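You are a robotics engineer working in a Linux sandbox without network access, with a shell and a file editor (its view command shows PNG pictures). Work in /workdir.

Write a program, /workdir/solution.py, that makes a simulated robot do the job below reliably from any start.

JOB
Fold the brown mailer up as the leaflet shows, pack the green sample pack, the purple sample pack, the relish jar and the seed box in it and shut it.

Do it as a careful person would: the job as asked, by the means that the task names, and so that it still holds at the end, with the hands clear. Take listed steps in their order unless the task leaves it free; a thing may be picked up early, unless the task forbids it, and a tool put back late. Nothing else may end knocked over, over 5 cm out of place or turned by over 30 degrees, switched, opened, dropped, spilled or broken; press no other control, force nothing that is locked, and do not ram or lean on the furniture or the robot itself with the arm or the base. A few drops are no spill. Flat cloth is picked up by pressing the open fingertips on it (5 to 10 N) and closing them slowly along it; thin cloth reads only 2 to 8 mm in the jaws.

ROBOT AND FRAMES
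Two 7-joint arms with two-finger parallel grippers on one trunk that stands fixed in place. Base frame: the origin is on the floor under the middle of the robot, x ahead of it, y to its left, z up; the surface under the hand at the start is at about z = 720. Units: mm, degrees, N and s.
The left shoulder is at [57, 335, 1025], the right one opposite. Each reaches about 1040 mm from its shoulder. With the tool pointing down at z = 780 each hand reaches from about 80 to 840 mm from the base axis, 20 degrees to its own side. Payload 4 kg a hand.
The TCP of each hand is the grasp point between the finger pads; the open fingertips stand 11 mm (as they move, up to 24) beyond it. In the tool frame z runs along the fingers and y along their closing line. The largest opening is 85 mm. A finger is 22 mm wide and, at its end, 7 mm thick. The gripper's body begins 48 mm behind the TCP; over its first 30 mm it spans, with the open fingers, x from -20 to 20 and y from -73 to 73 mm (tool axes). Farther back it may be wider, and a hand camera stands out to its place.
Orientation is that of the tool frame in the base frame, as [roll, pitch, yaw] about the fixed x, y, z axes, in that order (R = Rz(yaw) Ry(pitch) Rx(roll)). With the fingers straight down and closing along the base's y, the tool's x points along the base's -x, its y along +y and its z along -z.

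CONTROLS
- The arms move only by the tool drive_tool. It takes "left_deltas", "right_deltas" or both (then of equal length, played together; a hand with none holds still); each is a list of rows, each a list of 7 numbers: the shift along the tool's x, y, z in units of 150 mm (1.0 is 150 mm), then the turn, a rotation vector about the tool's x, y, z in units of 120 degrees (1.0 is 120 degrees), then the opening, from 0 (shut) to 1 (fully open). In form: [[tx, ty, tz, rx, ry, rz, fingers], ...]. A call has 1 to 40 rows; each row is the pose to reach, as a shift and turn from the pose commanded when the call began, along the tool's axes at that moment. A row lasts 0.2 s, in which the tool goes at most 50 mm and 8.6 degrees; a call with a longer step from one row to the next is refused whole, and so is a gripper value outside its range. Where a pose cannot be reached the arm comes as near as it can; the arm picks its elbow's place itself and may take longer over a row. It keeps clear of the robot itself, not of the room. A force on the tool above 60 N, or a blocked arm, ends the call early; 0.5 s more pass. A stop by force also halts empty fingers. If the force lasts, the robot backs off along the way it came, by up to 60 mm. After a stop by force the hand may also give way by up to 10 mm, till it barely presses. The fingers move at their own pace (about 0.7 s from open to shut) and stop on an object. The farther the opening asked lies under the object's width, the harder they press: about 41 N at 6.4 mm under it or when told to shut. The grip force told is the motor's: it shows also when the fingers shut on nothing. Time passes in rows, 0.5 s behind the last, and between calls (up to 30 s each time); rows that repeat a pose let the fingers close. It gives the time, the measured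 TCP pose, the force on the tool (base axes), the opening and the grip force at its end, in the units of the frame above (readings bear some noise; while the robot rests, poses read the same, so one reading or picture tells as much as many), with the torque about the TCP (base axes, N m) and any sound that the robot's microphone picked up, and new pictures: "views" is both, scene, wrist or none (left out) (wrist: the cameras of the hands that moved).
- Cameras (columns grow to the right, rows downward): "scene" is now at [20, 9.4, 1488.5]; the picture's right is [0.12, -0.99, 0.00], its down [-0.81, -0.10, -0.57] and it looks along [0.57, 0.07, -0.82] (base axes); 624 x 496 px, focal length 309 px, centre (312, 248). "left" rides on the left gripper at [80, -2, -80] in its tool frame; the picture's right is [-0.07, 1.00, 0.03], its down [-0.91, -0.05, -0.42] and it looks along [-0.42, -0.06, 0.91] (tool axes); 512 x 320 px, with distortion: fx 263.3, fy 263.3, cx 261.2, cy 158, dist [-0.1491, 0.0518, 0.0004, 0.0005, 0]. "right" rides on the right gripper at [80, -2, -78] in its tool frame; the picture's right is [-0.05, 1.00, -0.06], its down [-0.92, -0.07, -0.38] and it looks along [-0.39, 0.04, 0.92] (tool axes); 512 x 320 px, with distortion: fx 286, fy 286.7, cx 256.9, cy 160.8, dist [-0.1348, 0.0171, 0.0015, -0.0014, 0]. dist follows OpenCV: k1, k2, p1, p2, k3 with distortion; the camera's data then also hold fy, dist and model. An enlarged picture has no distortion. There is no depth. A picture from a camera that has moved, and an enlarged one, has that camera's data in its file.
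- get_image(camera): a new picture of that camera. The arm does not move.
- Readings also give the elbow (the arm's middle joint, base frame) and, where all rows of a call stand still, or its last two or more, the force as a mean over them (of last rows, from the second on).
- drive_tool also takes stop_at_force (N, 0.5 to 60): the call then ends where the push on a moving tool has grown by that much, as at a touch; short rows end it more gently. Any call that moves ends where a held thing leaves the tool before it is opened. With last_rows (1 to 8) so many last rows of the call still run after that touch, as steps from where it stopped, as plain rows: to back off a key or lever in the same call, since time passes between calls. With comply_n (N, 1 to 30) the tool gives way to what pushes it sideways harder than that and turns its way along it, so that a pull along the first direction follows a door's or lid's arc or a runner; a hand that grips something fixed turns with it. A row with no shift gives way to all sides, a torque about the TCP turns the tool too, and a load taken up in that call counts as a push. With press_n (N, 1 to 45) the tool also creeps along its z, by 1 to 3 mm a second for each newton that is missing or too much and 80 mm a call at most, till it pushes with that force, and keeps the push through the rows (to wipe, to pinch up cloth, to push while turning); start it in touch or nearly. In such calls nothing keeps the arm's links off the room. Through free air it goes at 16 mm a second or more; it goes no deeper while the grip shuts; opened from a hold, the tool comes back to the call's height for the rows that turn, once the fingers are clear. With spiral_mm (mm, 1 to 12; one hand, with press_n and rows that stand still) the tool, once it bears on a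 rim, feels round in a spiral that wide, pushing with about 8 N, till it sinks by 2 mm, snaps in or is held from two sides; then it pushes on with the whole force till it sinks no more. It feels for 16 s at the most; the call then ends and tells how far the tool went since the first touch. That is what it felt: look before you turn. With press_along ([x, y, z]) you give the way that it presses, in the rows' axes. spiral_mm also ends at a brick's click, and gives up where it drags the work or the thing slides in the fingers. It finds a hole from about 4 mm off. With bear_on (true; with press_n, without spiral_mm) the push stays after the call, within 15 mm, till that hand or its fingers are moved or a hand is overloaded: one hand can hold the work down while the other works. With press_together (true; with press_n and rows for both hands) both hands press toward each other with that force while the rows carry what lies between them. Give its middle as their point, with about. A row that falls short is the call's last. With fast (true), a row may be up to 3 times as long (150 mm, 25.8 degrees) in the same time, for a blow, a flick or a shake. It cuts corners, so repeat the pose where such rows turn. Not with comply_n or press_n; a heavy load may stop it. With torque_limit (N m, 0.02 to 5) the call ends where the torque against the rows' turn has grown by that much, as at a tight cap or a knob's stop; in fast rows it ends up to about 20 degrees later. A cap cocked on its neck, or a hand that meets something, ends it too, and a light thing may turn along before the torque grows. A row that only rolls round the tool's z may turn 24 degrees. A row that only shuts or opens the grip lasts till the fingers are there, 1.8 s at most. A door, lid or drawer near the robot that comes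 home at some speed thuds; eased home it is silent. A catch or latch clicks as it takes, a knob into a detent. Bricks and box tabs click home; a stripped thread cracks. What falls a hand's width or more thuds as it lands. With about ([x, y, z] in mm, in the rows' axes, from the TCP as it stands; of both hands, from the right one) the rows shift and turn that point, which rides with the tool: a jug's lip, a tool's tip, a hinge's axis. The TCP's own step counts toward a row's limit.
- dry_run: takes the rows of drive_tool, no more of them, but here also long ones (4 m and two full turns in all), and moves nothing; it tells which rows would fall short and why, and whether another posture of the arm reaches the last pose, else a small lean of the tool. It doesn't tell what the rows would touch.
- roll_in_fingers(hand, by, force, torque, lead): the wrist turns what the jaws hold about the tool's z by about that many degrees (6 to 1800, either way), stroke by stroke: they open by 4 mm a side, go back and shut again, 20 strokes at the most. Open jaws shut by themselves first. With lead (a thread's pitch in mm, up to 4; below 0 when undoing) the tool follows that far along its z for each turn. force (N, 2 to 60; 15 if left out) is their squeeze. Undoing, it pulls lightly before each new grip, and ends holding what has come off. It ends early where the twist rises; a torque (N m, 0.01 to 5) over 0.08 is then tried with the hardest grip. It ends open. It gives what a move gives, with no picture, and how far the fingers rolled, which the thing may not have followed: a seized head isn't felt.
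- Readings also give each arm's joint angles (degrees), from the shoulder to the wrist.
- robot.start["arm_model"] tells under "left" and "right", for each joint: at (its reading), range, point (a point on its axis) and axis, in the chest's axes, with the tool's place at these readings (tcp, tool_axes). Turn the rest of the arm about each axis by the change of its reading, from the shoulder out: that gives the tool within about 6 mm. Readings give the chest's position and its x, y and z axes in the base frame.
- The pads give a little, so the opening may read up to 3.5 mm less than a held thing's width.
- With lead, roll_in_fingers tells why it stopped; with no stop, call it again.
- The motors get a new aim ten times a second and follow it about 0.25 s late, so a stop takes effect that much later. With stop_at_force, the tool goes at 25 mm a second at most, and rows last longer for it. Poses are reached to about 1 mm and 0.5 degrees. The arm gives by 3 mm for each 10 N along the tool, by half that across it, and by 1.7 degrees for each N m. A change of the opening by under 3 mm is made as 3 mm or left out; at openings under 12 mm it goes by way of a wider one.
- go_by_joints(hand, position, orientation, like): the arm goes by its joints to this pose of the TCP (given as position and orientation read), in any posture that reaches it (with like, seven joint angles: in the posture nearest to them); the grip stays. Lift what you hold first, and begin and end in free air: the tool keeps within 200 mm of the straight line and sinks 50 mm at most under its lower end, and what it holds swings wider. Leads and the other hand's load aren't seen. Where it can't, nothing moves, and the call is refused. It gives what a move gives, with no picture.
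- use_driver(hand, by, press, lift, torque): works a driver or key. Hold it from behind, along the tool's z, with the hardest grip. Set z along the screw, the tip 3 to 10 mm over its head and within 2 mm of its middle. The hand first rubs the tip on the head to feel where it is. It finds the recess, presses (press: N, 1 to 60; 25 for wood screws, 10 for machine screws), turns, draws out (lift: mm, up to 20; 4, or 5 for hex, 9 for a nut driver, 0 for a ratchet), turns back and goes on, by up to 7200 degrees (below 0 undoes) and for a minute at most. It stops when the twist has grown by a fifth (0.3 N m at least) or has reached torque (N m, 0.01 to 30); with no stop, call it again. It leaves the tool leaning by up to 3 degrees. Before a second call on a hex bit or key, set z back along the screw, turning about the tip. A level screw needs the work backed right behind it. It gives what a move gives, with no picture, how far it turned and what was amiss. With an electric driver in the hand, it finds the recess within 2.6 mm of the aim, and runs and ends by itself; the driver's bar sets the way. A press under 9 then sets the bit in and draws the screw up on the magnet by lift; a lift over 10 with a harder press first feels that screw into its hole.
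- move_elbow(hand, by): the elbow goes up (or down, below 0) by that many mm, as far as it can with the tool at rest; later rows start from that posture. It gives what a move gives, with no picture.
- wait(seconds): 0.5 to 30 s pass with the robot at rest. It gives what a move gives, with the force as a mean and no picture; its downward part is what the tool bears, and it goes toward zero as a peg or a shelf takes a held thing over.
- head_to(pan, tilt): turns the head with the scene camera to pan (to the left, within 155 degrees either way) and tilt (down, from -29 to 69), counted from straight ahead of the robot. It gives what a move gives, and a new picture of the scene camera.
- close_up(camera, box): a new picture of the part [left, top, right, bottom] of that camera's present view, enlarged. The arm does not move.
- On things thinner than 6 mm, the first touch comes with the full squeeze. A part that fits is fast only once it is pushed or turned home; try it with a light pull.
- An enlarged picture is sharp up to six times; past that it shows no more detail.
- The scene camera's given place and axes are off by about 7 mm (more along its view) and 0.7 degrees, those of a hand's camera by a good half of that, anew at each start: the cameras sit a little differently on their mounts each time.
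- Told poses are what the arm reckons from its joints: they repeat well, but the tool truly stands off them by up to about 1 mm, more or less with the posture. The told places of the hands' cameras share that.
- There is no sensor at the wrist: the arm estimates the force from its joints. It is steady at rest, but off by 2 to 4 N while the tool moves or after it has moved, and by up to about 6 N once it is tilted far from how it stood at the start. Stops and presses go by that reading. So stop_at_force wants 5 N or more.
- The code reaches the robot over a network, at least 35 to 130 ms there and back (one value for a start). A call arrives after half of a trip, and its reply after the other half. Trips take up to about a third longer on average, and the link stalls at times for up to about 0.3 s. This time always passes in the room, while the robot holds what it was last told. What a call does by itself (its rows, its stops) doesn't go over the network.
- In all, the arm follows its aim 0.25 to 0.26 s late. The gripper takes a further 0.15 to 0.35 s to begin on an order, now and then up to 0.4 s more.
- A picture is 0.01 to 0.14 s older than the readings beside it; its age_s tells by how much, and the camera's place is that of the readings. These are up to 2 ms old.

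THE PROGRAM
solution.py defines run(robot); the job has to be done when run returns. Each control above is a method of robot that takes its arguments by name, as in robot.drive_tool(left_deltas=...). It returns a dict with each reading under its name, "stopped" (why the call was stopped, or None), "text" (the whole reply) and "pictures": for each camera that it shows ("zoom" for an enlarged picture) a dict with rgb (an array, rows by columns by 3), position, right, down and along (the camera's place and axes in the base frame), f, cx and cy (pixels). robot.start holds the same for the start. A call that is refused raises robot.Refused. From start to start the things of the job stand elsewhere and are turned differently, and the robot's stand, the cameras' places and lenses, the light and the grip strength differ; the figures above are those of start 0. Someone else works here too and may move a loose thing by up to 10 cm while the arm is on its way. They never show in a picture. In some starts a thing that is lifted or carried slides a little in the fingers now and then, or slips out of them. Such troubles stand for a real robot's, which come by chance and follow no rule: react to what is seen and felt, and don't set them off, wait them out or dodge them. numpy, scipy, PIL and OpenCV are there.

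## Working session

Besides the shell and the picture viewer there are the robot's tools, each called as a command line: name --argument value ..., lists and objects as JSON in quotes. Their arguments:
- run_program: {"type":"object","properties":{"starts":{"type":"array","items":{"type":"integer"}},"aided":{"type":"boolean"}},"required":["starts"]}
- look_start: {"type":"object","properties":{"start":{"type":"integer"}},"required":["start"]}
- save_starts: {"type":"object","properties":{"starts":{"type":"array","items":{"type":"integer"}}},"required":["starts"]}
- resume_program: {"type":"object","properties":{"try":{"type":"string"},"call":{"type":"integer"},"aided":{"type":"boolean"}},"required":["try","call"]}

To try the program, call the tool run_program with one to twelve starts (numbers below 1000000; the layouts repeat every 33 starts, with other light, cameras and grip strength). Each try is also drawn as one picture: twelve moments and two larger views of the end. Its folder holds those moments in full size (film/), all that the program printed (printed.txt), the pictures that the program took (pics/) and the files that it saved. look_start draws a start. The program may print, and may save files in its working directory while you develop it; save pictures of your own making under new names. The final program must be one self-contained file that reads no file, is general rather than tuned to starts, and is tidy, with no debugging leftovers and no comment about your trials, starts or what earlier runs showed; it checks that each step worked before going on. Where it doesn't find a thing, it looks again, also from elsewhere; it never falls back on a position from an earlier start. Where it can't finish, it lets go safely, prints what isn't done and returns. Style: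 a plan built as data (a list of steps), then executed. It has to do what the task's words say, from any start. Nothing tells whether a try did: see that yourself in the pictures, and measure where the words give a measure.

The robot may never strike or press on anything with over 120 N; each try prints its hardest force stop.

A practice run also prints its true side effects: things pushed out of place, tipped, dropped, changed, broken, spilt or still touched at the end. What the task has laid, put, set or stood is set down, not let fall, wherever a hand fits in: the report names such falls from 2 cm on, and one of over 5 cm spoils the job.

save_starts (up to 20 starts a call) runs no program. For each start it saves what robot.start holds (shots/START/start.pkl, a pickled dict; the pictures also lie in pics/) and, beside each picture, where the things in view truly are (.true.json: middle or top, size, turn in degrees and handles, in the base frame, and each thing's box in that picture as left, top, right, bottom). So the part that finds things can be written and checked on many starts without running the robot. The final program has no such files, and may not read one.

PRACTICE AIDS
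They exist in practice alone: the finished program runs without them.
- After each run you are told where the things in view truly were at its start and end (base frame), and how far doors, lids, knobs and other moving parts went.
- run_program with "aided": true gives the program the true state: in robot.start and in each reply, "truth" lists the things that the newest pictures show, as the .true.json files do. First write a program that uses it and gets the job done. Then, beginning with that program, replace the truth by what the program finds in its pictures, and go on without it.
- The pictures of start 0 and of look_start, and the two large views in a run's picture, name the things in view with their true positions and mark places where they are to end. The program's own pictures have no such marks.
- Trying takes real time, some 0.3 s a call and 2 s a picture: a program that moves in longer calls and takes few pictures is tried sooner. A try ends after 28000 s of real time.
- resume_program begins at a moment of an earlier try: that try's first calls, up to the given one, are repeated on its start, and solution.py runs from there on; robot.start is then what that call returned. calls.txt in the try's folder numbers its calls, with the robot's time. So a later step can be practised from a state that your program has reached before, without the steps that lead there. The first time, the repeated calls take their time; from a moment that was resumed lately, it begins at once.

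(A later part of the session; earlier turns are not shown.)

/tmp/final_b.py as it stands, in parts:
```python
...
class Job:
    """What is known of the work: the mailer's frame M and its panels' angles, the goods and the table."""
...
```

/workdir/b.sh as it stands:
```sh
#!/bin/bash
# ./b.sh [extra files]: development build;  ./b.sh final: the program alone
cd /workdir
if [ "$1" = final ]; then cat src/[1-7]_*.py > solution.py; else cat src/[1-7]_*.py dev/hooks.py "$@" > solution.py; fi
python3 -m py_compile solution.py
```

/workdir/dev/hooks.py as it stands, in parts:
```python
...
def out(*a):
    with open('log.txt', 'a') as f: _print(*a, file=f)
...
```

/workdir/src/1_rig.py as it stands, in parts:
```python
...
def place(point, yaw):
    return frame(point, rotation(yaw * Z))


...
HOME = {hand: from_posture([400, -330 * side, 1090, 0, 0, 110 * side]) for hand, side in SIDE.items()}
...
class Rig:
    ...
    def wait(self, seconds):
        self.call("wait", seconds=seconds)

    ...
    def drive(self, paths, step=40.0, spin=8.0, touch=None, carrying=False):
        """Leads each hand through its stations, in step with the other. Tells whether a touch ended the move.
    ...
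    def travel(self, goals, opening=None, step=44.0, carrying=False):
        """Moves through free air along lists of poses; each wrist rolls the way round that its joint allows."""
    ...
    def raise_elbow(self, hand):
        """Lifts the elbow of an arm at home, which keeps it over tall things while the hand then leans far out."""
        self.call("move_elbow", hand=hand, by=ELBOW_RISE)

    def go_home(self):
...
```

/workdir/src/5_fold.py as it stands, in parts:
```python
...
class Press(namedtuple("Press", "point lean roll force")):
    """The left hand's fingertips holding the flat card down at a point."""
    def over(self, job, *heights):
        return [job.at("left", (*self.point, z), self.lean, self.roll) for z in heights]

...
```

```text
truly, parts that move: brown mailer left inner wall turns from 90 (shut) to 0 (open) degrees: 0 at the start, 0 to 109.2 on the way, 90.6 at the end; brown mailer left wall top turns from 90 (shut) to 0 (open) degrees: 0 at the start, 0 to 97.9 on the way, 88.7 at the end; brown mailer left outer wall turns from 90 (shut) to 0 (open) degrees: -0 at the start, -0.1 to 91.6 on the way, 89.5 at the end; brown mailer left back ear turns from 90 (shut) to 0 (open) degrees: 0 at the start, -48.3 to 157.3 on the way, 89.5 at the end; brown mailer left front ear turns from 90 (shut) to 0 (open) degrees: -0 at the start, -66.1 to 170.6 on the way, 89.5 at the end; brown mailer left lid wing turns from 90 (shut) to 0 (open) degrees: 0 at the start, -0.4 to 168.2 on the way, 98.7 at the end; brown mailer right lid wing turns from 90 (shut) to 0 (open) degrees: 0 at the start, -0.5 to 167.8 on the way, 99.7 at the end; brown mailer back wall turns from 90 (shut) to 0 (open) degrees: -0 at the start, -0 to 153.1 on the way, 90.9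 at the end
The mailer is folded, packed and shut.

start 2990: the program ran to its end; ended at 884 s after 427 calls; force stops 0; side effects: none; picture: runs/062_start2990/film.png
truly, at the start (base frame, mm): brown mailer middle [607.0, -96.0, 713.0], turned 139.0 degrees; sample pack middle [815.0, -278.0, 728.0], turned 85.0 degrees; brown mailer inside top [604.0, -99.0, 715.0], turned 139.0 degrees; sample pack middle [985.0, 118.0, 728.0], turned 90.0 degrees; relish jar middle [539.0, 169.0, 730.0], turned -149.0 degrees; seed box middle [719.0, -300.0, 721.0], turned -150.0 degrees; brown mailer lid middle [496.0, -224.0, 713.0], turned to -0.0 degrees (shut 90.0, open 0.0); brown mailer tuck flap middle [444.0, -285.0, 713.0], turned to -0.0 degrees (shut 90.0, open 0.0); brown mailer back wall middle [551.0, -161.0, 713.0], turned to -0.0 degrees (shut 90.0, open 0.0); brown mailer right lid wing middle [414.0, -154.0, 713.0], turned to 0.0 degrees (shut 90.0, open 0.0); brown mailer left lid wing middle [578.0, -296.0, 713.0], turned to 0.0 degrees (shut 90.0, open 0.0); brown mailer right back ear middle [461.0, -82.0, 713.0], turned to 0.0 degrees (shut 90.0, open 0.0); brown mailer left back ear middle [643.0, -238.0, 713.0], turned to 0.0 degrees (shut 90.0, open 0.0); brown mailer right inner wall middle [462.0, 29.0, 713.0], turned to 0.0 degrees (shut 90.0, open 0.0); brown mailer right wall top middle [486.0, 8.0, 713.0], turned to 0.0 degrees (shut 90.0, open 0.0); brown mailer right outer wall middle [510.0, -13.0, 713.0], turned to -0.0 degrees (shut 90.0, open 0.0)
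truly, at the end (base frame, mm): brown mailer middle [524.0, -23.0, 713.0], turned -95.0 degrees; sample pack middle [548.0, 31.0, 731.0], turned 84.0 degrees; brown mailer inside top [528.0, -23.0, 715.0], turned -95.0 degrees; relish jar middle [555.0, -27.0, 733.0], turned 22.0 degrees; seed box middle [501.0, -21.0, 724.0], turned -5.0 degrees; brown mailer right wall top middle [516.0, -118.0, 771.0], turned to 92.4 degrees (shut 90.0, open 0.0); brown mailer right front ear middle [484.0, -115.0, 741.0], turned to 89.5 degrees (shut 90.0, open 0.0); brown mailer right outer wall middle [515.0, -121.0, 743.0], turned to 89.5 degrees (shut 90.0, open 0.0); brown mailer right lid wing middle [517.0, -106.0, 748.0], turned to 99.1 degrees (shut 90.0, open 0.0); brown mailer right inner wall middle [516.0, -114.0, 743.0], turned to 86.9 degrees (shut 90.0, open 0.0); brown mailer left wall top middle [533.0, 72.0, 771.0], turned to 92.6 degrees (shut 90.0, open 0.0); brown mailer right back ear middle [547.0, -120.0, 741.0], turned to 89.5 degrees (shut 90.0, open 0.0); keeper bar middle [604.0, 469.0, 717.0], turned 41.0 degrees
truly, parts that move: brown mailer lid turns from 90 (shut) to 0 (open) degrees: -0 at the start, -4.6 to 91.5 on the way, 91.5 at the end; brown mailer tuck flap turns from 90 (shut) to 0 (open) degrees: -0 at the start, -0 to 104.6 on the way, 88 at the end; brown mailer back wall turns from 90 (shut) to 0 (open) degrees: -0 at the start, -0 to 152.8 on the way, 90.9 at the end; brown mailer right lid wing turns from 90 (shut) to 0 (open) degrees: 0 at the start, -0.6 to 167.1 on the way, 99.1 at the end; brown mailer left lid wing turns from 90 (shut) to 0 (open) degrees: 0 at the start, -0.8 to 168.9 on the way, 99.1 at the end; brown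 mailer right back ear turns from 90 (shut) to 0 (open) degrees: 0 at the start, -46.6 to 155.7 on the way, 89.5 at the end; brown mailer left back ear turns from 90 (shut) to 0 (open) degrees: 0 at the start, -46.6 to 158.4 on the way, 89.5 at the end; brown mailer right inner wall turns from 90 (shut) to 0 (open) degrees: 0 at the start, 0 to 109.7 on the way, 86.9 at the end
Trying to clear the purple sample pack out of the way: the purple sample pack is no longer where it was
The mailer is folded, packed and shut.

start 2991: the program ran to its end; ended at 884 s after 406 calls; force stops 0; side effects: none; picture: runs/062_start2991/film.png
truly, at the start (base frame, mm): brown mailer middle [575.0, 17.0, 716.0], turned 56.0 degrees; sample pack middle [595.0, 408.0, 732.0], turned 121.0 degrees; brown mailer inside top [572.0, 19.0, 718.0], turned 56.0 degrees; sample pack middle [725.0, 351.0, 732.0], turned 146.0 degrees; relish jar middle [823.0, -134.0, 731.0], turned -10.0 degrees; seed box middle [768.0, -43.0, 725.0], turned 164.0 degrees; brown mailer right lid wing middle [496.0, 203.0, 716.0], turned to 0.0 degrees (shut 90.0, open 0.0); brown mailer left inner wall middle [468.0, -141.0, 716.0], turned to 0.0 degrees (shut 90.0, open 0.0); brown mailer right back ear middle [573.0, 164.0, 716.0], turned to 0.0 degrees (shut 90.0, open 0.0); brown mailer left wall top middle [485.0, -115.0, 716.0], turned to 0.0 degrees (shut 90.0, open 0.0); brown mailer left outer wall middle [504.0, -88.0, 716.0], turned to -0.0 degrees (shut 90.0, open 0.0); brown mailer left back ear middle [438.0, -34.0, 716.0], turned to 0.0 degrees (shut 90.0, open 0.0); brown mailer right inner wall middle [683.0, 176.0, 716.0], turned to 0.0 degrees (shut 90.0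, open 0.0); brown mailer right wall top middle [666.0, 149.0, 716.0], turned to 0.0 degrees (shut 90.0, open 0.0); brown mailer left front ear middle [578.0, -129.0, 716.0], turned to -0.0 degrees (shut 90.0, open 0.0); brown mailer right outer wall middle [647.0, 123.0, 716.0], turned to -0.0 degrees (shut 90.0, open 0.0)
truly, at the end (base frame, mm): brown mailer middle [519.0, -19.0, 716.0], turned -89.0 degrees; sample pack middle [534.0, 38.0, 735.0], turned 91.0 degrees; brown mailer inside top [523.0, -19.0, 718.0], turned -89.0 degrees; sample pack middle [535.0, -75.0, 735.0], turned 91.0 degrees; relish jar middle [550.0, -18.0, 734.0], turned 142.0 degrees; seed box middle [499.0, -18.0, 728.0], turned 1.0 degrees; brown mailer right wall top middle [520.0, -115.0, 774.0], turned to 92.7 degrees (shut 90.0, open 0.0); brown mailer right front ear middle [488.0, -115.0, 744.0], turned to 89.5 degrees (shut 90.0, open 0.0); brown mailer left wall top middle [517.0, 76.0, 775.0], turned to 89.8 degrees (shut 90.0, open 0.0); brown mailer right outer wall middle [520.0, -118.0, 746.0], turned to 89.5 degrees (shut 90.0, open 0.0); brown mailer right lid wing middle [520.0, -103.0, 751.0], turned to 99.0 degrees (shut 90.0, open 0.0); brown mailer right inner wall middle [520.0, -111.0, 746.0], turned to 86.6 degrees (shut 90.0, open 0.0); brown mailer right back ear middle [551.0, -114.0, 744.0], turned to 89.5 degrees (shut 90.0, open 0.0); brown mailer left front ear middle [485.0, 75.0, 744.0], turned to 89.5 degrees (shut 90.0, open 0.0); brown mailer left outer wall middle [517.0, 79.0, 746.0], turned to 89.5 degrees (shut 90.0, open 0.0); brown mailer left inner wall middle [517.0, 72.0, 746.0], turned to 89.5 degrees (shut 90.0, open 0.0)
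truly, parts that move: brown mailer right lid wing turns from 90 (shut) to 0 (open) degrees: 0 at the start, -0.6 to 167.1 on the way, 99 at the end; brown mailer left inner wall turns from 90 (shut) to 0 (open) degrees: 0 at the start, 0 to 110.9 on the way, 89.5 at the end; brown mailer right back ear turns from 90 (shut) to 0 (open) degrees: 0 at the start, -29 to 154.7 on the way, 89.5 at the end; brown mailer left wall top turns from 90 (shut) to 0 (open) degrees: 0 at the start, 0 to 97.8 on the way, 89.8 at the end; brown mailer left outer wall turns from 90 (shut) to 0 (open) degrees: -0 at the start, -0.2 to 90.6 on the way, 89.5 at the end; brown mailer left back ear turns from 90 (shut) to 0 (open) degrees: 0 at the start, -29 to 150.8 on the way, 89.5 at the end; brown mailer right inner wall turns from 90 (shut) to 0 (open) degrees: 0 at the start, 0 to 110.9 on the way, 86.6 at the end; brown mailer right wall top turns from 90 (shut) to 0 (open) degrees: 0 at the start, 0 to 98.7 on the way, 92.7 at the end
The mailer is folded, packed and shut.

start 2993: the program ran to its end; ended at 923 s after 458 calls; force stops 0; side effects: none; picture: runs/062_start2993/film.png
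truly, at the start (base frame, mm): brown mailer middle [529.0, -53.0, 729.0], turned 5.0 degrees; sample pack middle [779.0, -281.0, 745.0], turned 176.0 degrees; brown mailer inside top [529.0, -49.0, 731.0], turned 5.0 degrees; sample pack middle [913.0, 322.0, 745.0], turned 158.0 degrees; relish jar middle [752.0, 236.0, 745.0], turned 130.0 degrees; seed box middle [888.0, -261.0, 736.0], turned 169.0 degrees; brown mailer tuck flap middle [509.0, 196.0, 729.0], turned to -0.0 degrees (shut 90.0, open 0.0); brown mailer lid middle [515.0, 116.0, 729.0], turned to -0.0 degrees (shut 90.0, open 0.0); brown mailer front wall middle [536.0, -138.0, 729.0], turned to 0.0 degrees (shut 90.0, open 0.0); brown mailer right lid wing middle [623.0, 126.0, 729.0], turned to 0.0 degrees (shut 90.0, open 0.0); brown mailer left lid wing middle [407.0, 108.0, 729.0], turned to 0.0 degrees (shut 90.0, open 0.0); brown mailer left front ear middle [417.0, -146.0, 729.0], turned to -0.0 degrees (shut 90.0, open 0.0); brown mailer back wall middle [522.0, 33.0, 729.0], turned to -0.0 degrees (shut 90.0, open 0.0); brown mailer right back ear middle [642.0, 41.0, 729.0], turned to 0.0 degrees (shut 90.0, open 0.0); brown mailer right front ear middle [655.0, -127.0, 729.0], turned to -0.0 degrees (shut 90.0, open 0.0); brown mailer left outer wall middle [402.0, -63.0, 729.0], turned to -0.0 degrees (shut 90.0, open 0.0)
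truly, at the end (base frame, mm): brown mailer middle [498.0, -38.0, 729.0], turned -91.0 degrees; sample pack middle [519.0, 19.0, 748.0], turned -91.0 degrees; brown mailer inside top [502.0, -38.0, 731.0], turned -91.0 degrees; sample pack middle [517.0, -95.0, 748.0], turned 89.0 degrees; relish jar middle [527.0, -38.0, 748.0], turned 97.0 degrees; seed box middle [477.0, -38.0, 739.0], turned -2.0 degrees; brown mailer right wall top middle [496.0, -133.0, 787.0], turned to 91.4 degrees (shut 90.0, open 0.0); brown mailer right front ear middle [464.0, -132.0, 757.0], turned to 89.5 degrees (shut 90.0, open 0.0); brown mailer right outer wall middle [496.0, -136.0, 758.0], turned to 89.5 degrees (shut 90.0, open 0.0); brown mailer right lid wing middle [497.0, -122.0, 764.0], turned to 98.6 degrees (shut 90.0, open 0.0); brown mailer right inner wall middle [496.0, -129.0, 759.0], turned to 87.9 degrees (shut 90.0, open 0.0); brown mailer right back ear middle [527.0, -134.0, 756.0], turned to 89.5 degrees (shut 90.0, open 0.0); brown mailer left wall top middle [499.0, 57.0, 787.0], turned to 89.3 degrees (shut 90.0, open 0.0); brown mailer lid middle [498.0, -38.0, 785.0], turned to 91.3 degrees (shut 90.0, open 0.0); brown mailer left front ear middle [468.0, 58.0, 757.0], turned to 89.5 degrees (shut 90.0, open 0.0); brown mailer left outer wall middle [500.0, 61.0, 758.0], turned to 89.5 degrees (shut 90.0, open 0.0)
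truly, parts that move: brown mailer tuck flap turns from 90 (shut) to 0 (open) degrees: -0 at the start, -0 to 104 on the way, 88.2 at the end; brown mailer lid turns from 90 (shut) to 0 (open) degrees: -0 at the start, -4.2 to 91.3 on the way, 91.3 at the end; brown mailer front wall turns from 90 (shut) to 0 (open) degrees: 0 at the start, 0 to 157 on the way, 89.3 at the end; brown mailer right lid wing turns from 90 (shut) to 0 (open) degrees: 0 at the start, -0.3 to 166.7 on the way, 98.6 at the end; brown mailer left lid wing turns from 90 (shut) to 0 (open) degrees: 0 at the start, -0.5 to 168 on the way, 98.6 at the end; brown mailer left front ear turns from 90 (shut) to 0 (open) degrees: -0 at the start, -65.6 to 171.6 on the way, 89.5 at the end; brown mailer back wall turns from 90 (shut) to 0 (open) degrees: -0 at the start, -0 to 153.6 on the way, 91.1 at the end; brown mailer right back ear turns from 90 (shut) to 0 (open) degrees: 0 at the start, -49.5 to 156.3 on the way, 89.5 at the end
The mailer is folded, packed and shut.

start 2994: the program ran to its end; ended at 916 s after 433 calls; force stops 0; side effects: none; picture: runs/062_start2994/film.png
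truly, at the start (base frame, mm): brown mailer middle [656.0, 51.0, 728.0], turned 107.0 degrees; sample pack middle [597.0, -203.0, 744.0], turned -105.0 degrees; brown mailer inside top [652.0, 50.0, 730.0], turned 107.0 degrees; sample pack middle [767.0, 290.0, 744.0], turned -81.0 degrees; relish jar middle [875.0, 67.0, 743.0], turned 25.0 degrees; seed box middle [892.0, -77.0, 736.0], turned 165.0 degrees; brown mailer left lid wing middle [526.0, -103.0, 728.0], turned to 0.0 degrees (shut 90.0, open 0.0); brown mailer left back ear middle [611.0, -88.0, 728.0], turned to 0.0 degrees (shut 90.0, open 0.0); brown mailer lid middle [494.0, 1.0, 728.0], turned to -0.0 degrees (shut 90.0, open 0.0); brown mailer right lid wing middle [461.0, 104.0, 728.0], turned to 0.0 degrees (shut 90.0, open 0.0); brown mailer tuck flap middle [418.0, -23.0, 728.0], turned to -0.0 degrees (shut 90.0, open 0.0); brown mailer back wall middle [574.0, 26.0, 728.0], turned to -0.0 degrees (shut 90.0, open 0.0); brown mailer right back ear middle [540.0, 141.0, 728.0], turned to 0.0 degrees (shut 90.0, open 0.0); brown mailer left wall top middle [704.0, -101.0, 728.0], turned to 0.0 degrees (shut 90.0, open 0.0); brown mailer left outer wall middle [694.0, -70.0, 728.0], turned to -0.0 degrees (shut 90.0, open 0.0); brown mailer left inner wall middle [713.0, -132.0, 728.0], turned to 0.0 degrees (shut 90.0, open 0.0)
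truly, at the end (base frame, mm): brown mailer middle [515.0, -20.0, 728.0], turned -89.0 degrees; sample pack middle [534.0, 36.0, 747.0], turned 91.0 degrees; brown mailer inside top [519.0, -20.0, 730.0], turned -89.0 degrees; sample pack middle [535.0, -77.0, 747.0], turned -90.0 degrees; relish jar middle [547.0, -20.0, 746.0], turned -5.0 degrees; seed box middle [494.0, -22.0, 739.0], turned -180.0 degrees; brown mailer right wall top middle [516.0, -115.0, 786.0], turned to 92.2 degrees (shut 90.0, open 0.0); brown mailer right front ear middle [484.0, -116.0, 756.0], turned to 89.5 degrees (shut 90.0, open 0.0); brown mailer right outer wall middle [516.0, -119.0, 757.0], turned to 89.5 degrees (shut 90.0, open 0.0); brown mailer left wall top middle [514.0, 75.0, 786.0], turned to 92.0 degrees (shut 90.0, open 0.0); brown mailer right lid wing middle [517.0, -104.0, 763.0], turned to 97.9 degrees (shut 90.0, open 0.0); brown mailer right inner wall middle [516.0, -112.0, 757.0], turned to 87.1 degrees (shut 90.0, open 0.0); brown mailer right back ear middle [547.0, -115.0, 755.0], turned to 89.5 degrees (shut 90.0, open 0.0); brown mailer left front ear middle [482.0, 75.0, 756.0], turned to 89.5 degrees (shut 90.0, open 0.0); brown mailer left outer wall middle [514.0, 78.0, 757.0], turned to 89.5 degrees (shut 90.0, open 0.0); brown mailer left inner wall middle [514.0, 71.0, 757.0], turned to 87.3 degrees (shut 90.0, open 0.0)
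truly, parts that move: brown mailer left lid wing turns from 90 (shut) to 0 (open) degrees: 0 at the start, -0.1 to 168.5 on the way, 98.8 at the end; brown mailer left back ear turns from 90 (shut) to 0 (open) degrees: 0 at the start, -43 to 157.6 on the way, 89.5 at the end; brown mailer lid turns from 90 (shut) to 0 (open) degrees: -0 at the start, -4.2 to 91.5 on the way, 91.5 at the end; brown mailer right lid wing turns from 90 (shut) to 0 (open) degrees: 0 at the start, 0 to 165.7 on the way, 97.9 at the end; brown mailer tuck flap turns from 90 (shut) to 0 (open) degrees: -0 at the start, -0 to 106.5 on the way, 88 at the end; brown mailer back wall turns from 90 (shut) to 0 (open) degrees: -0 at the start, -0 to 152 on the way, 90.9 at the end; brown mailer right back ear turns from 90 (shut) to 0 (open) degrees: 0 at the start, -43 to 152.7 on the way, 89.5 at the end; brown mailer left wall top turns from 90 (shut) to 0 (open) degrees: 0 at the start, 0 to 94.8 on the way, 92 at the end
Trying to clear the seed box out of the way: a finger met something on its way to the seed box
Trying to pack the seed box: stopped in row 5 (right hand): the held thing left the tool; the commanded pose is now the measured one
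The mailer is folded, packed and shut.

start 2996: the program ran to its end; ended at 845 s after 403 calls; force stops 0; side effects: none; picture: runs/062_start2996/film.png
truly, at the start (base frame, mm): brown mailer middle [595.0, 157.0, 716.0], turned -161.0 degrees; sample pack middle [871.0, 301.0, 730.0], turned -180.0 degrees; brown mailer inside top [596.0, 153.0, 718.0], turned -161.0 degrees; sample pack middle [884.0, -80.0, 730.0], turned 4.0 degrees; relish jar middle [758.0, 460.0, 731.0], turned 142.0 degrees; seed box middle [732.0, -208.0, 723.0], turned -7.0 degrees; brown mailer right lid wing middle [548.0, -40.0, 716.0], turned to 0.0 degrees (shut 90.0, open 0.0); brown mailer tuck flap middle [676.0, -80.0, 716.0], turned to -0.0 degrees (shut 90.0, open 0.0); brown mailer right back ear middle [509.0, 38.0, 716.0], turned to 0.0 degrees (shut 90.0, open 0.0); brown mailer lid middle [650.0, -4.0, 716.0], turned to -0.0 degrees (shut 90.0, open 0.0); brown mailer back wall middle [623.0, 76.0, 716.0], turned to -0.0 degrees (shut 90.0, open 0.0); brown mailer right front ear middle [454.0, 197.0, 716.0], turned to -0.0 degrees (shut 90.0, open 0.0); brown mailer front wall middle [567.0, 237.0, 716.0], turned to 0.0 degrees (shut 90.0, open 0.0); brown mailer right wall top middle [444.0, 105.0, 716.0], turned to 0.0 degrees (shut 90.0, open 0.0); brown mailer right inner wall middle [414.0, 94.0, 716.0], turned to 0.0 degrees (shut 90.0, open 0.0); brown mailer right outer wall middle [474.0, 115.0, 716.0], turned to -0.0 degrees (shut 90.0, open 0.0)
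truly, at the end (base frame, mm): brown mailer middle [514.0, -18.0, 716.0], turned -91.0 degrees; sample pack middle [532.0, 41.0, 733.0], turned -91.0 degrees; brown mailer inside top [518.0, -18.0, 718.0], turned -91.0 degrees; sample pack middle [529.0, -75.0, 733.0], turned 89.0 degrees; relish jar middle [543.0, -18.0, 734.0], turned 79.0 degrees; seed box middle [490.0, -16.0, 726.0], turned -1.0 degrees; brown mailer right wall top middle [512.0, -113.0, 774.0], turned to 92.6 degrees (shut 90.0, open 0.0); brown mailer right front ear middle [480.0, -112.0, 744.0], turned to 89.5 degrees (shut 90.0, open 0.0); brown mailer left wall top middle [516.0, 77.0, 775.0], turned to 88.1 degrees (shut 90.0, open 0.0); brown mailer right outer wall middle [512.0, -116.0, 746.0], turned to 89.5 degrees (shut 90.0, open 0.0); brown mailer right lid wing middle [512.0, -101.0, 751.0], turned to 99.7 degrees (shut 90.0, open 0.0); brown mailer right inner wall middle [512.0, -109.0, 746.0], turned to 86.7 degrees (shut 90.0, open 0.0); brown mailer right back ear middle [543.0, -114.0, 744.0], turned to 89.5 degrees (shut 90.0, open 0.0); brown mailer left front ear middle [484.0, 78.0, 744.0], turned to 89.5 degrees (shut 90.0, open 0.0); brown mailer left outer wall middle [516.0, 81.0, 746.0], turned to 89.5 degrees (shut 90.0, open 0.0); brown mailer left inner wall middle [516.0, 74.0, 746.0], turned to 91.2 degrees (shut 90.0, open 0.0)
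truly, parts that move: brown mailer right lid wing turns from 90 (shut) to 0 (open) degrees: 0 at the start, -0.4 to 168.5 on the way, 99.7 at the end; brown mailer tuck flap turns from 90 (shut) to 0 (open) degrees: -0 at the start, -0 to 103.4 on the way, 88.2 at the end; brown mailer right back ear turns from 90 (shut) to 0 (open) degrees: 0 at the start, -39.7 to 154.8 on the way, 89.5 at the end; brown mailer lid turns from 90 (shut) to 0 (open) degrees: -0 at the start, -3.9 to 91.3 on the way, 91.3 at the end; brown mailer back wall turns from 90 (shut) to 0 (open) degrees: -0 at the start, -0 to 151.4 on the way, 91.1 at the end; brown mailer right front ear turns from 90 (shut) to 0 (open) degrees: -0 at the start, -60.8 to 172 on the way, 89.5 at the end; brown mailer front wall turns from 90 (shut) to 0 (open) degrees: 0 at the start, 0 to 155.5 on the way, 89.3 at the end; brown mailer right wall top turns from 90 (shut) to 0 (open) degrees: 0 at the start, 0 to 98.1 on the way, 92.6 at the end
The mailer is folded, packed and shut.

start 2997: the program ran to its end; ended at 846 s after 409 calls; force stops 0; side effects: none; picture: runs/062_start2997/film.png
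truly, at the start (base frame, mm): brown mailer middle [600.0, -143.0, 727.0], turned 65.0 degrees; sample pack middle [474.0, 261.0, 743.0], turned 117.0 degrees; brown mailer inside top [597.0, -141.0, 729.0], turned 65.0 degrees; sample pack middle [629.0, 258.0, 743.0], turned -108.0 degrees; relish jar middle [685.0, -300.0, 744.0], turned -110.0 degrees; seed box middle [771.0, -264.0, 736.0], turned -179.0 degrees; brown mailer left inner wall middle [518.0, -316.0, 727.0], turned to 0.0 degrees (shut 90.0, open 0.0); brown mailer left wall top middle [532.0, -287.0, 727.0], turned to 0.0 degrees (shut 90.0, open 0.0); brown mailer left back ear middle [473.0, -215.0, 727.0], turned to 0.0 degrees (shut 90.0, open 0.0); brown mailer left outer wall middle [546.0, -258.0, 727.0], turned to -0.0 degrees (shut 90.0, open 0.0); brown mailer left lid wing middle [400.0, -168.0, 727.0], turned to 0.0 degrees (shut 90.0, open 0.0); brown mailer right lid wing middle [493.0, 28.0, 727.0], turned to 0.0 degrees (shut 90.0, open 0.0); brown mailer left front ear middle [625.0, -287.0, 727.0], turned to -0.0 degrees (shut 90.0, open 0.0); brown mailer right back ear middle [576.0, 1.0, 727.0], turned to 0.0 degrees (shut 90.0, open 0.0); brown mailer back wall middle [523.0, -106.0, 727.0], turned to -0.0 degrees (shut 90.0, open 0.0); brown mailer right inner wall middle [683.0, 30.0, 727.0], turned to 0.0 degrees (shut 90.0, open 0.0)
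truly, at the end (base frame, mm): brown mailer middle [486.0, -69.0, 727.0], turned -89.0 degrees; sample pack middle [502.0, -11.0, 746.0], turned 91.0 degrees; brown mailer inside top [490.0, -69.0, 729.0], turned -89.0 degrees; sample pack middle [503.0, -126.0, 746.0], turned 91.0 degrees; relish jar middle [515.0, -68.0, 747.0], turned 40.0 degrees; seed box middle [460.0, -69.0, 739.0], turned -179.0 degrees; brown mailer right wall top middle [487.0, -164.0, 785.0], turned to 92.7 degrees (shut 90.0, open 0.0); brown mailer right front ear middle [456.0, -165.0, 755.0], turned to 89.5 degrees (shut 90.0, open 0.0); brown mailer right outer wall middle [487.0, -168.0, 757.0], turned to 89.5 degrees (shut 90.0, open 0.0); brown mailer right lid wing middle [488.0, -153.0, 762.0], turned to 99.3 degrees (shut 90.0, open 0.0); brown mailer right inner wall middle [487.0, -160.0, 757.0], turned to 86.6 degrees (shut 90.0, open 0.0); brown mailer right back ear middle [519.0, -164.0, 755.0], turned to 89.5 degrees (shut 90.0, open 0.0); keeper bar middle [453.0, 510.0, 731.0], turned 38.0 degrees; brown mailer lid middle [487.0, -69.0, 783.0], turned to 91.4 degrees (shut 90.0, open 0.0); brown mailer front wall middle [430.0, -70.0, 756.0], turned to 89.3 degrees (shut 90.0, open 0.0); brown mailer tuck flap middle [433.0, -70.0, 755.0], turned to 88.1 degrees (shut 90.0, open 0.0)
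truly, parts that move: brown mailer left inner wall turns from 90 (shut) to 0 (open) degrees: 0 at the start, 0 to 106.2 on the way, 90.1 at the end; brown mailer left wall top turns from 90 (shut) to 0 (open) degrees: 0 at the start, 0 to 93.6 on the way, 89.1 at the end; brown mailer left back ear turns from 90 (shut) to 0 (open) degrees: 0 at the start, -43.5 to 156.1 on the way, 89.5 at the end; brown mailer left outer wall turns from 90 (shut) to 0 (open) degrees: -0 at the start, -0.1 to 91 on the way, 89.5 at the end; brown mailer left lid wing turns from 90 (shut) to 0 (open) degrees: 0 at the start, -0.7 to 166.3 on the way, 98.1 at the end; brown mailer right lid wing turns from 90 (shut) to 0 (open) degrees: 0 at the start, -0.2 to 168.2 on the way, 99.3 at the end; brown mailer left front ear turns from 90 (shut) to 0 (open) degrees: -0 at the start, -59.3 to 170.6 on the way, 89.5 at the end; brown mailer right back ear turns from 90 (shut) to 0 (open) degrees: 0 at the start, -43.5 to 155.5 on the way, 89.5 at the end
The mailer is folded, packed and shut.

start 2999: the program ran to its end; ended at 873 s after 401 calls; force stops 0; side effects: none; picture: runs/062_start2999/film.png
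truly, at the start (base frame, mm): brown mailer middle [443.0, -253.0, 717.0], turned -15.0 degrees; sample pack middle [734.0, -251.0, 731.0], turned -150.0 degrees; brown mailer inside top [445.0, -249.0, 719.0], turned -15.0 degrees; sample pack middle [770.0, -364.0, 731.0], turned -87.0 degrees; relish jar middle [678.0, 172.0, 732.0], turned 86.0 degrees; seed box middle [426.0, 261.0, 725.0], turned 3.0 degrees; brown mailer tuck flap middle [508.0, -12.0, 717.0], turned to -0.0 degrees (shut 90.0, open 0.0); brown mailer front wall middle [421.0, -336.0, 717.0], turned to 0.0 degrees (shut 90.0, open 0.0); brown mailer right front ear middle [537.0, -366.0, 717.0], turned to -0.0 degrees (shut 90.0, open 0.0); brown mailer lid middle [488.0, -90.0, 717.0], turned to -0.0 degrees (shut 90.0, open 0.0); brown mailer right outer wall middle [567.0, -286.0, 717.0], turned to -0.0 degrees (shut 90.0, open 0.0); brown mailer left front ear middle [306.0, -303.0, 717.0], turned to -0.0 degrees (shut 90.0, open 0.0); brown mailer left lid wing middle [383.0, -61.0, 717.0], turned to 0.0 degrees (shut 90.0, open 0.0); brown mailer right wall top middle [598.0, -295.0, 717.0], turned to 0.0 degrees (shut 90.0, open 0.0); brown mailer right lid wing middle [592.0, -117.0, 717.0], turned to 0.0 degrees (shut 90.0, open 0.0); brown mailer left outer wall middle [320.0, -220.0, 717.0], turned to -0.0 degrees (shut 90.0, open 0.0)
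truly, at the end (base frame, mm): brown mailer middle [489.0, -68.0, 717.0], turned -89.0 degrees; sample pack middle [505.0, -13.0, 734.0], turned 91.0 degrees; brown mailer inside top [493.0, -68.0, 719.0], turned -89.0 degrees; sample pack middle [507.0, -126.0, 734.0], turned 93.0 degrees; relish jar middle [518.0, -70.0, 735.0], turned -64.0 degrees; seed box middle [465.0, -70.0, 728.0], turned -179.0 degrees; brown mailer right wall top middle [491.0, -164.0, 775.0], turned to 92.8 degrees (shut 90.0, open 0.0); brown mailer right front ear middle [459.0, -164.0, 745.0], turned to 89.5 degrees (shut 90.0, open 0.0); brown mailer right outer wall middle [491.0, -167.0, 746.0], turned to 89.5 degrees (shut 90.0, open 0.0); brown mailer right lid wing middle [491.0, -152.0, 752.0], turned to 99.0 degrees (shut 90.0, open 0.0); brown mailer right inner wall middle [491.0, -160.0, 746.0], turned to 86.4 degrees (shut 90.0, open 0.0); brown mailer right back ear middle [522.0, -163.0, 744.0], turned to 89.5 degrees (shut 90.0, open 0.0); brown mailer lid middle [489.0, -68.0, 773.0], turned to 91.5 degrees (shut 90.0, open 0.0); brown mailer front wall middle [432.0, -70.0, 746.0], turned to 89.4 degrees (shut 90.0, open 0.0); brown mailer tuck flap middle [435.0, -70.0, 745.0], turned to 88.0 degrees (shut 90.0, open 0.0); keeper bar middle [482.0, 545.0, 720.0], turned -1.0 degrees
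truly, parts that move: brown mailer tuck flap turns from 90 (shut) to 0 (open) degrees: -0 at the start, -0 to 103.3 on the way, 88 at the end; brown mailer front wall turns from 90 (shut) to 0 (open) degrees: 0 at the start, 0 to 156.3 on the way, 89.4 at the end; brown mailer right front ear turns from 90 (shut) to 0 (open) degrees: -0 at the start, -63.4 to 172 on the way, 89.5 at the end; brown mailer lid turns from 90 (shut) to 0 (open) degrees: -0 at the start, -4.6 to 91.5 on the way, 91.5 at the end; brown mailer right outer wall turns from 90 (shut) to 0 (open) degrees: -0 at the start, -0.1 to 90.8 on the way, 89.5 at the end; brown mailer left front ear turns from 90 (shut) to 0 (open) degrees: -0 at the start, -63.4 to 171.6 on the way, 89.5 at the end; brown mailer left lid wing turns from 90 (shut) to 0 (open) degrees: 0 at the start, -1.1 to 169.1 on the way, 99.8 at the end; brown mailer right wall top turns from 90 (shut) to 0 (open) degrees: 0 at the start, 0 to 98.1 on the way, 92.8 at the end
The mailer is folded, packed and shut.

start 3000: the program ran to its end; ended at 811 s after 403 calls; force stops 0; side effects: none; picture: runs/062_start3000/film.png
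truly, at the start (base frame, mm): brown mailer middle [547.0, -107.0, 727.0], turned 60.0 degrees; sample pack middle [596.0, 361.0, 743.0], turned 8.0 degrees; brown mailer inside top [544.0, -105.0, 729.0], turned 60.0 degrees; sample pack middle [587.0, 185.0, 743.0], turned 92.0 degrees; relish jar middle [517.0, -415.0, 742.0], turned 67.0 degrees; seed box middle [729.0, -345.0, 735.0], turned 100.0 degrees; brown mailer right lid wing middle [453.0, 71.0, 727.0], turned to 0.0 degrees (shut 90.0, open 0.0); brown mailer left inner wall middle [452.0, -273.0, 727.0], turned to 0.0 degrees (shut 90.0, open 0.0); brown mailer left wall top middle [468.0, -246.0, 727.0], turned to 0.0 degrees (shut 90.0, open 0.0); brown mailer left outer wall middle [484.0, -218.0, 727.0], turned to -0.0 degrees (shut 90.0, open 0.0); brown mailer right back ear middle [534.0, 39.0, 727.0], turned to 0.0 degrees (shut 90.0, open 0.0); brown mailer left front ear middle [561.0, -253.0, 727.0], turned to -0.0 degrees (shut 90.0, open 0.0); brown mailer left back ear middle [415.0, -169.0, 727.0], turned to 0.0 degrees (shut 90.0, open 0.0); brown mailer right inner wall middle [642.0, 59.0, 727.0], turned to 0.0 degrees (shut 90.0, open 0.0); brown mailer right wall top middle [626.0, 32.0, 727.0], turned to 0.0 degrees (shut 90.0, open 0.0); brown mailer right outer wall middle [610.0, 4.0, 727.0], turned to -0.0 degrees (shut 90.0, open 0.0)
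truly, at the end (base frame, mm): brown mailer middle [481.0, -73.0, 727.0], turned -90.0 degrees; sample pack middle [497.0, -17.0, 747.0], turned -90.0 degrees; brown mailer inside top [485.0, -73.0, 729.0], turned -90.0 degrees; sample pack middle [498.0, -127.0, 747.0], turned -90.0 degrees; brown mailer right wall top middle [481.0, -168.0, 785.0], turned to 92.8 degrees (shut 90.0, open 0.0); brown mailer right front ear middle [450.0, -168.0, 755.0], turned to 89.5 degrees (shut 90.0, open 0.0); brown mailer right outer wall middle [481.0, -171.0, 756.0], turned to 89.5 degrees (shut 90.0, open 0.0); brown mailer right lid wing middle [482.0, -157.0, 762.0], turned to 98.7 degrees (shut 90.0, open 0.0); brown mailer right inner wall middle [481.0, -164.0, 756.0], turned to 86.5 degrees (shut 90.0, open 0.0); brown mailer right back ear middle [512.0, -168.0, 754.0], turned to 89.5 degrees (shut 90.0, open 0.0); brown mailer lid middle [482.0, -73.0, 783.0], turned to 91.5 degrees (shut 90.0, open 0.0); keeper bar middle [429.0, 536.0, 731.0], turned -12.0 degrees; brown mailer front wall middle [425.0, -73.0, 756.0], turned to 89.5 degrees (shut 90.0, open 0.0); brown mailer tuck flap middle [428.0, -73.0, 755.0], turned to 88.0 degrees (shut 90.0, open 0.0); keeper bar middle [504.0, 547.0, 731.0], turned 5.0 degrees; short comb middle [653.0, 491.0, 785.0], turned 77.0 degrees
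truly, parts that move: brown mailer right lid wing turns from 90 (shut) to 0 (open) degrees: 0 at the start, -0.6 to 167.5 on the way, 98.7 at the end; brown mailer left inner wall turns from 90 (shut) to 0 (open) degrees: 0 at the start, 0 to 112.2 on the way, 92 at the end; brown mailer left wall top turns from 90 (shut) to 0 (open) degrees: 0 at the start, 0 to 97.8 on the way, 87.3 at the end; brown mailer left outer wall turns from 90 (shut) to 0 (open) degrees: -0 at the start, -0.1 to 91.6 on the way, 89.5 at the end; brown mailer right back ear turns from 90 (shut) to 0 (open) degrees: 0 at the start, -48.7 to 159.1 on the way, 89.5 at the end; brown mailer left front ear turns from 90 (shut) to 0 (open) degrees: -0 at the start, -62.9 to 171.9 on the way, 89.5 at the end; brown mailer left back ear turns from 90 (shut) to 0 (open) degrees: 0 at the start, -48.7 to 155.8 on the way, 89.5 at the end; brown mailer right inner wall turns from 90 (shut) to 0 (open) degrees: 0 at the start, 0 to 111 on the way, 86.5 at the end
Trying to clear the purple sample pack out of the way: the fingers found no purple sample pack
The mailer is folded, packed and shut.

start 3002: the program ran to its end; ended at 843 s after 417 calls; force stops 0; side effects: none; picture: runs/062_start3002/film.png
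truly, at the start (base frame, mm): brown mailer middle [576.0, 36.0, 719.0], turned -114.0 degrees; sample pack middle [786.0, 191.0, 735.0], turned -151.0 degrees; brown mailer inside top [580.0, 34.0, 720.0], turned -114.0 degrees; sample pack middle [657.0, 339.0, 735.0], turned -171.0 degrees; relish jar middle [845.0, -177.0, 734.0], turned -132.0 degrees; seed box middle [751.0, -444.0, 726.0], turned 109.0 degrees; brown mailer right inner wall middle [499.0, -140.0, 719.0], turned to 0.0 degrees (shut 90.0, open 0.0); brown mailer right wall top middle [512.0, -111.0, 719.0], turned to 0.0 degrees (shut 90.0, open 0.0); brown mailer right outer wall middle [525.0, -81.0, 719.0], turned to -0.0 degrees (shut 90.0, open 0.0); brown mailer left front ear middle [548.0, 179.0, 719.0], turned to -0.0 degrees (shut 90.0, open 0.0); brown mailer right back ear middle [605.0, -108.0, 719.0], turned to 0.0 degrees (shut 90.0, open 0.0); brown mailer right front ear middle [451.0, -40.0, 719.0], turned to -0.0 degrees (shut 90.0, open 0.0); brown mailer left outer wall middle [628.0, 152.0, 719.0], turned to -0.0 degrees (shut 90.0, open 0.0); brown mailer front wall middle [498.0, 70.0, 719.0], turned to 0.0 degrees (shut 90.0, open 0.0); brown mailer left wall top middle [641.0, 182.0, 719.0], turned to 0.0 degrees (shut 90.0, open 0.0); brown mailer left inner wall middle [654.0, 211.0, 719.0], turned to 0.0 degrees (shut 90.0, open 0.0)
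truly, at the end (base frame, mm): brown mailer middle [493.0, -75.0, 719.0], turned -90.0 degrees; sample pack middle [510.0, -18.0, 738.0], turned -91.0 degrees; brown mailer inside top [497.0, -75.0, 720.0], turned -90.0 degrees; sample pack middle [508.0, -131.0, 738.0], turned 89.0 degrees; relish jar middle [524.0, -75.0, 737.0], turned -44.0 degrees; brown mailer right wall top middle [492.0, -170.0, 777.0], turned to 92.8 degrees (shut 90.0, open 0.0); brown mailer right front ear middle [460.0, -170.0, 747.0], turned to 89.5 degrees (shut 90.0, open 0.0); brown mailer right outer wall middle [492.0, -174.0, 748.0], turned to 89.5 degrees (shut 90.0, open 0.0); brown mailer right lid wing middle [493.0, -158.0, 753.0], turned to 99.5 degrees (shut 90.0, open 0.0); brown mailer right inner wall middle [492.0, -166.0, 748.0], turned to 86.5 degrees (shut 90.0, open 0.0); brown mailer right back ear middle [523.0, -170.0, 746.0], turned to 89.5 degrees (shut 90.0, open 0.0); brown mailer lid middle [493.0, -75.0, 774.0], turned to 91.5 degrees (shut 90.0, open 0.0); brown mailer front wall middle [436.0, -75.0, 747.0], turned to 89.4 degrees (shut 90.0, open 0.0); brown mailer tuck flap middle [439.0, -75.0, 746.0], turned to 88.1 degrees (shut 90.0, open 0.0); keeper bar middle [535.0, 530.0, 722.0], turned -18.0 degrees
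truly, parts that move: brown mailer right inner wall turns from 90 (shut) to 0 (open) degrees: 0 at the start, 0 to 111 on the way, 86.5 at the end; brown mailer right wall top turns from 90 (shut) to 0 (open) degrees: 0 at the start, 0 to 98.6 on the way, 92.8 at the end; brown mailer right outer wall turns from 90 (shut) to 0 (open) degrees: -0 at the start, -0.1 to 91 on the way, 89.5 at the end; brown mailer left front ear turns from 90 (shut) to 0 (open) degrees: -0 at the start, -63.3 to 172 on the way, 89.5 at the end; brown mailer right back ear turns from 90 (shut) to 0 (open) degrees: 0 at the start, -42 to 157.2 on the way, 89.5 at the end; brown mailer right front ear turns from 90 (shut) to 0 (open) degrees: -0 at the start, -63.3 to 172 on the way, 89.5 at the end; brown mailer left outer wall turns from 90 (shut) to 0 (open) degrees: -0 at the start, -0.1 to 90.9 on the way, 89.5 at the end; brown mailer front wall turns from 90 (shut) to 0 (open) degrees: 0 at the start, 0 to 156.3 on the way, 89.4 at the end
Trying to pack the seed box: the fingers found no seed box
The mailer is folded, packed and shut.
```

```bash
cd /workdir && grep -n -i "block" runs/062_start2973/calls.txt | cut -c1-200; sed -n 1,3p runs/062_start2973/calls.txt | cut -c1-200; grep -n "move_elbow" runs/062_start2973/calls.txt | cut -c1-120; ls runs/062_start2973
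```

```text
1 1.5 s drive_tool
2 5.9 s go_by_joints
3 9.8 s go_by_joints
128:128 233.8 s move_elbow
138:138 254.5 s move_elbow
148:148 274.5 s move_elbow
173:173 341.0 s move_elbow
192:192 390.5 s move_elbow
247:247 506.9 s move_elbow
285:285 575.6 s move_elbow
calls.txt
film
film.png
pics
printed.txt
solution.py
```

```bash
cd /workdir && cat > /tmp/probe.py <<'E'
def run(robot):
    class R:
        start={**robot.wait(seconds=0.5),'pictures':{c:{'rgb':np.zeros(s)} for c,s in dict(scene=(496,624,3),left=(320,512,3),right=(320,512,3)).items()}}
        def __getattr__(s,k): return getattr(robot,k)
    job=Job(R()); _J.append(job); rig=job.rig; rig.aim=dict(HOME)
    r=robot.get_image(camera='scene')
    t=[t for t in r['truth'] if t['name']=='brown mailer'][0]
    job.M=place(t['centre'],t['yaw']); job.M[2,3]-=1; out('M',t['centre'],t['yaw'])
    press=Press((145, -25), (45, 0), 170, 31)
    def say(tag): out('E',tag,[int(a) for a in rig.reading['left_elbow']],[int(a) for a in rig.reading['left_joint angles']])
    for mode in ('raised','steps','plain'):
        if mode!='plain': rig.raise_elbow('left')
        try:
            if mode=='raised': rig.travel({'left':press.over(job,100,14)},0); say(mode)
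            else:
                for z in (160,130,100,70,40,14):
                    rig.travel({'left':press.over(job,z)},0); say((mode,z))
        except Trouble as t:
            say(str(t)); out(rig.reading['text'][-600:])
            cv2.imwrite('blocked.png',robot.get_image(camera='scene')['pictures']['scene']['rgb'][...,::-1])
        rig.drive({'left':press.over(job,100)}); rig.go_home()
E
./b.sh /tmp/probe.py
```

```text
(no output)
```

resume_program --try "062_start2973" --call 127 --aided true

```text
start 2973: the program ran to its end; ended at 272 s after 28 calls; force stops 0; side effects: none; picture: runs/063_start2973/film.png
truly, at the start (base frame, mm): brown mailer middle [596.0, -29.0, 719.0], turned -174.0 degrees; sample pack middle [815.0, 280.0, 733.0], turned 85.0 degrees; brown mailer inside top [596.0, -33.0, 720.0], turned -174.0 degrees; sample pack middle [541.0, 276.0, 733.0], turned -25.0 degrees; relish jar middle [848.0, -78.0, 736.0], turned -27.0 degrees; seed box middle [727.0, -333.0, 726.0], turned 26.0 degrees; brown mailer right lid wing middle [505.0, -209.0, 719.0], turned to 0.0 degrees (shut 90.0, open 0.0); brown mailer right back ear middle [485.0, -124.0, 719.0], turned to 0.0 degrees (shut 90.0, open 0.0); brown mailer lid middle [613.0, -197.0, 719.0], turned to -0.0 degrees (shut 90.0, open 0.0); brown mailer back wall middle [605.0, -114.0, 719.0], turned to -0.0 degrees (shut 90.0, open 0.0); brown mailer right outer wall middle [469.0, -41.0, 719.0], turned to -0.0 degrees (shut 90.0, open 0.0); brown mailer right wall top middle [437.0, -44.0, 719.0], turned to 0.0 degrees (shut 90.0, open 0.0); brown mailer tuck flap middle [621.0, -277.0, 719.0], turned to -0.0 degrees (shut 90.0, open 0.0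); brown mailer right inner wall middle [405.0, -48.0, 719.0], turned to 0.0 degrees (shut 90.0, open 0.0); brown mailer left lid wing middle [721.0, -187.0, 719.0], turned to 0.0 degrees (shut 90.0, open 0.0); spray bottle middle [416.0, 438.0, 852.0], turned -115.0 degrees
truly, at the end (base frame, mm): brown mailer middle [426.0, -39.0, 719.0], turned -91.0 degrees; sample pack middle [766.0, 215.0, 733.0], turned 120.0 degrees; brown mailer inside top [430.0, -39.0, 720.0], turned -91.0 degrees; sample pack middle [526.0, 288.0, 733.0], turned 0.0 degrees; relish jar middle [840.0, -251.0, 736.0], turned 33.0 degrees; seed box middle [751.0, -370.0, 726.0], turned 90.0 degrees; spray bottle middle [416.0, 438.0, 852.0], turned -115.0 degrees; brown mailer right inner wall middle [424.0, -231.0, 719.0], turned to 0.0 degrees (shut 90.0, open 0.0); brown mailer right front ear middle [355.0, -154.0, 746.0], turned to -32.9 degrees (shut 90.0, open 0.0); brown mailer right wall top middle [424.0, -199.0, 719.0], turned to 0.0 degrees (shut 90.0, open 0.0); brown mailer right outer wall middle [425.0, -167.0, 719.0], turned to 0.0 degrees (shut 90.0, open 0.0); brown mailer left inner wall middle [428.0, 152.0, 719.0], turned to 0.0 degrees (shut 90.0, open 0.0); brown mailer right back ear middle [509.0, -160.0, 719.0], turned to 0.1 degrees (shut 90.0, open 0.0); brown mailer left wall top middle [428.0, 121.0, 719.0], turned to 0.0 degrees (shut 90.0, open 0.0); brown mailer left front ear middle [357.0, 77.0, 746.0], turned to -32.9 degrees (shut 90.0, open 0.0); brown mailer left outer wall middle [427.0, 88.0, 719.0], turned to 0.0 degrees (shut 90.0, open 0.0)
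truly, parts that move: brown mailer right lid wing turns from 90 (shut) to 0 (open) degrees: 0 at the start, 0 to 0.3 on the way, 0.3 at the end; brown mailer right back ear turns from 90 (shut) to 0 (open) degrees: 0 at the start, 0 to 0.1 on the way, 0.1 at the end; brown mailer lid turns from 90 (shut) to 0 (open) degrees: -0 at the start, -0 to 0.1 on the way, 0 at the end; brown mailer back wall turns from 90 (shut) to 0 (open) degrees: -0 at the start, -0 to 0.1 on the way, -0 at the end; brown mailer right outer wall turns from 90 (shut) to 0 (open) degrees: -0 at the start, -0 to 0.1 on the way, 0 at the end; brown mailer right wall top turns from 90 (shut) to 0 (open) degrees: 0 at the start, 0 to 0 on the way, 0 at the end; brown mailer tuck flap turns from 90 (shut) to 0 (open) degrees: -0 at the start, -0 to 71.1 on the way, 33.1 at the end; brown mailer right inner wall turns from 90 (shut) to 0 (open) degrees: 0 at the start, 0 to 0 on the way, 0 at the end
```

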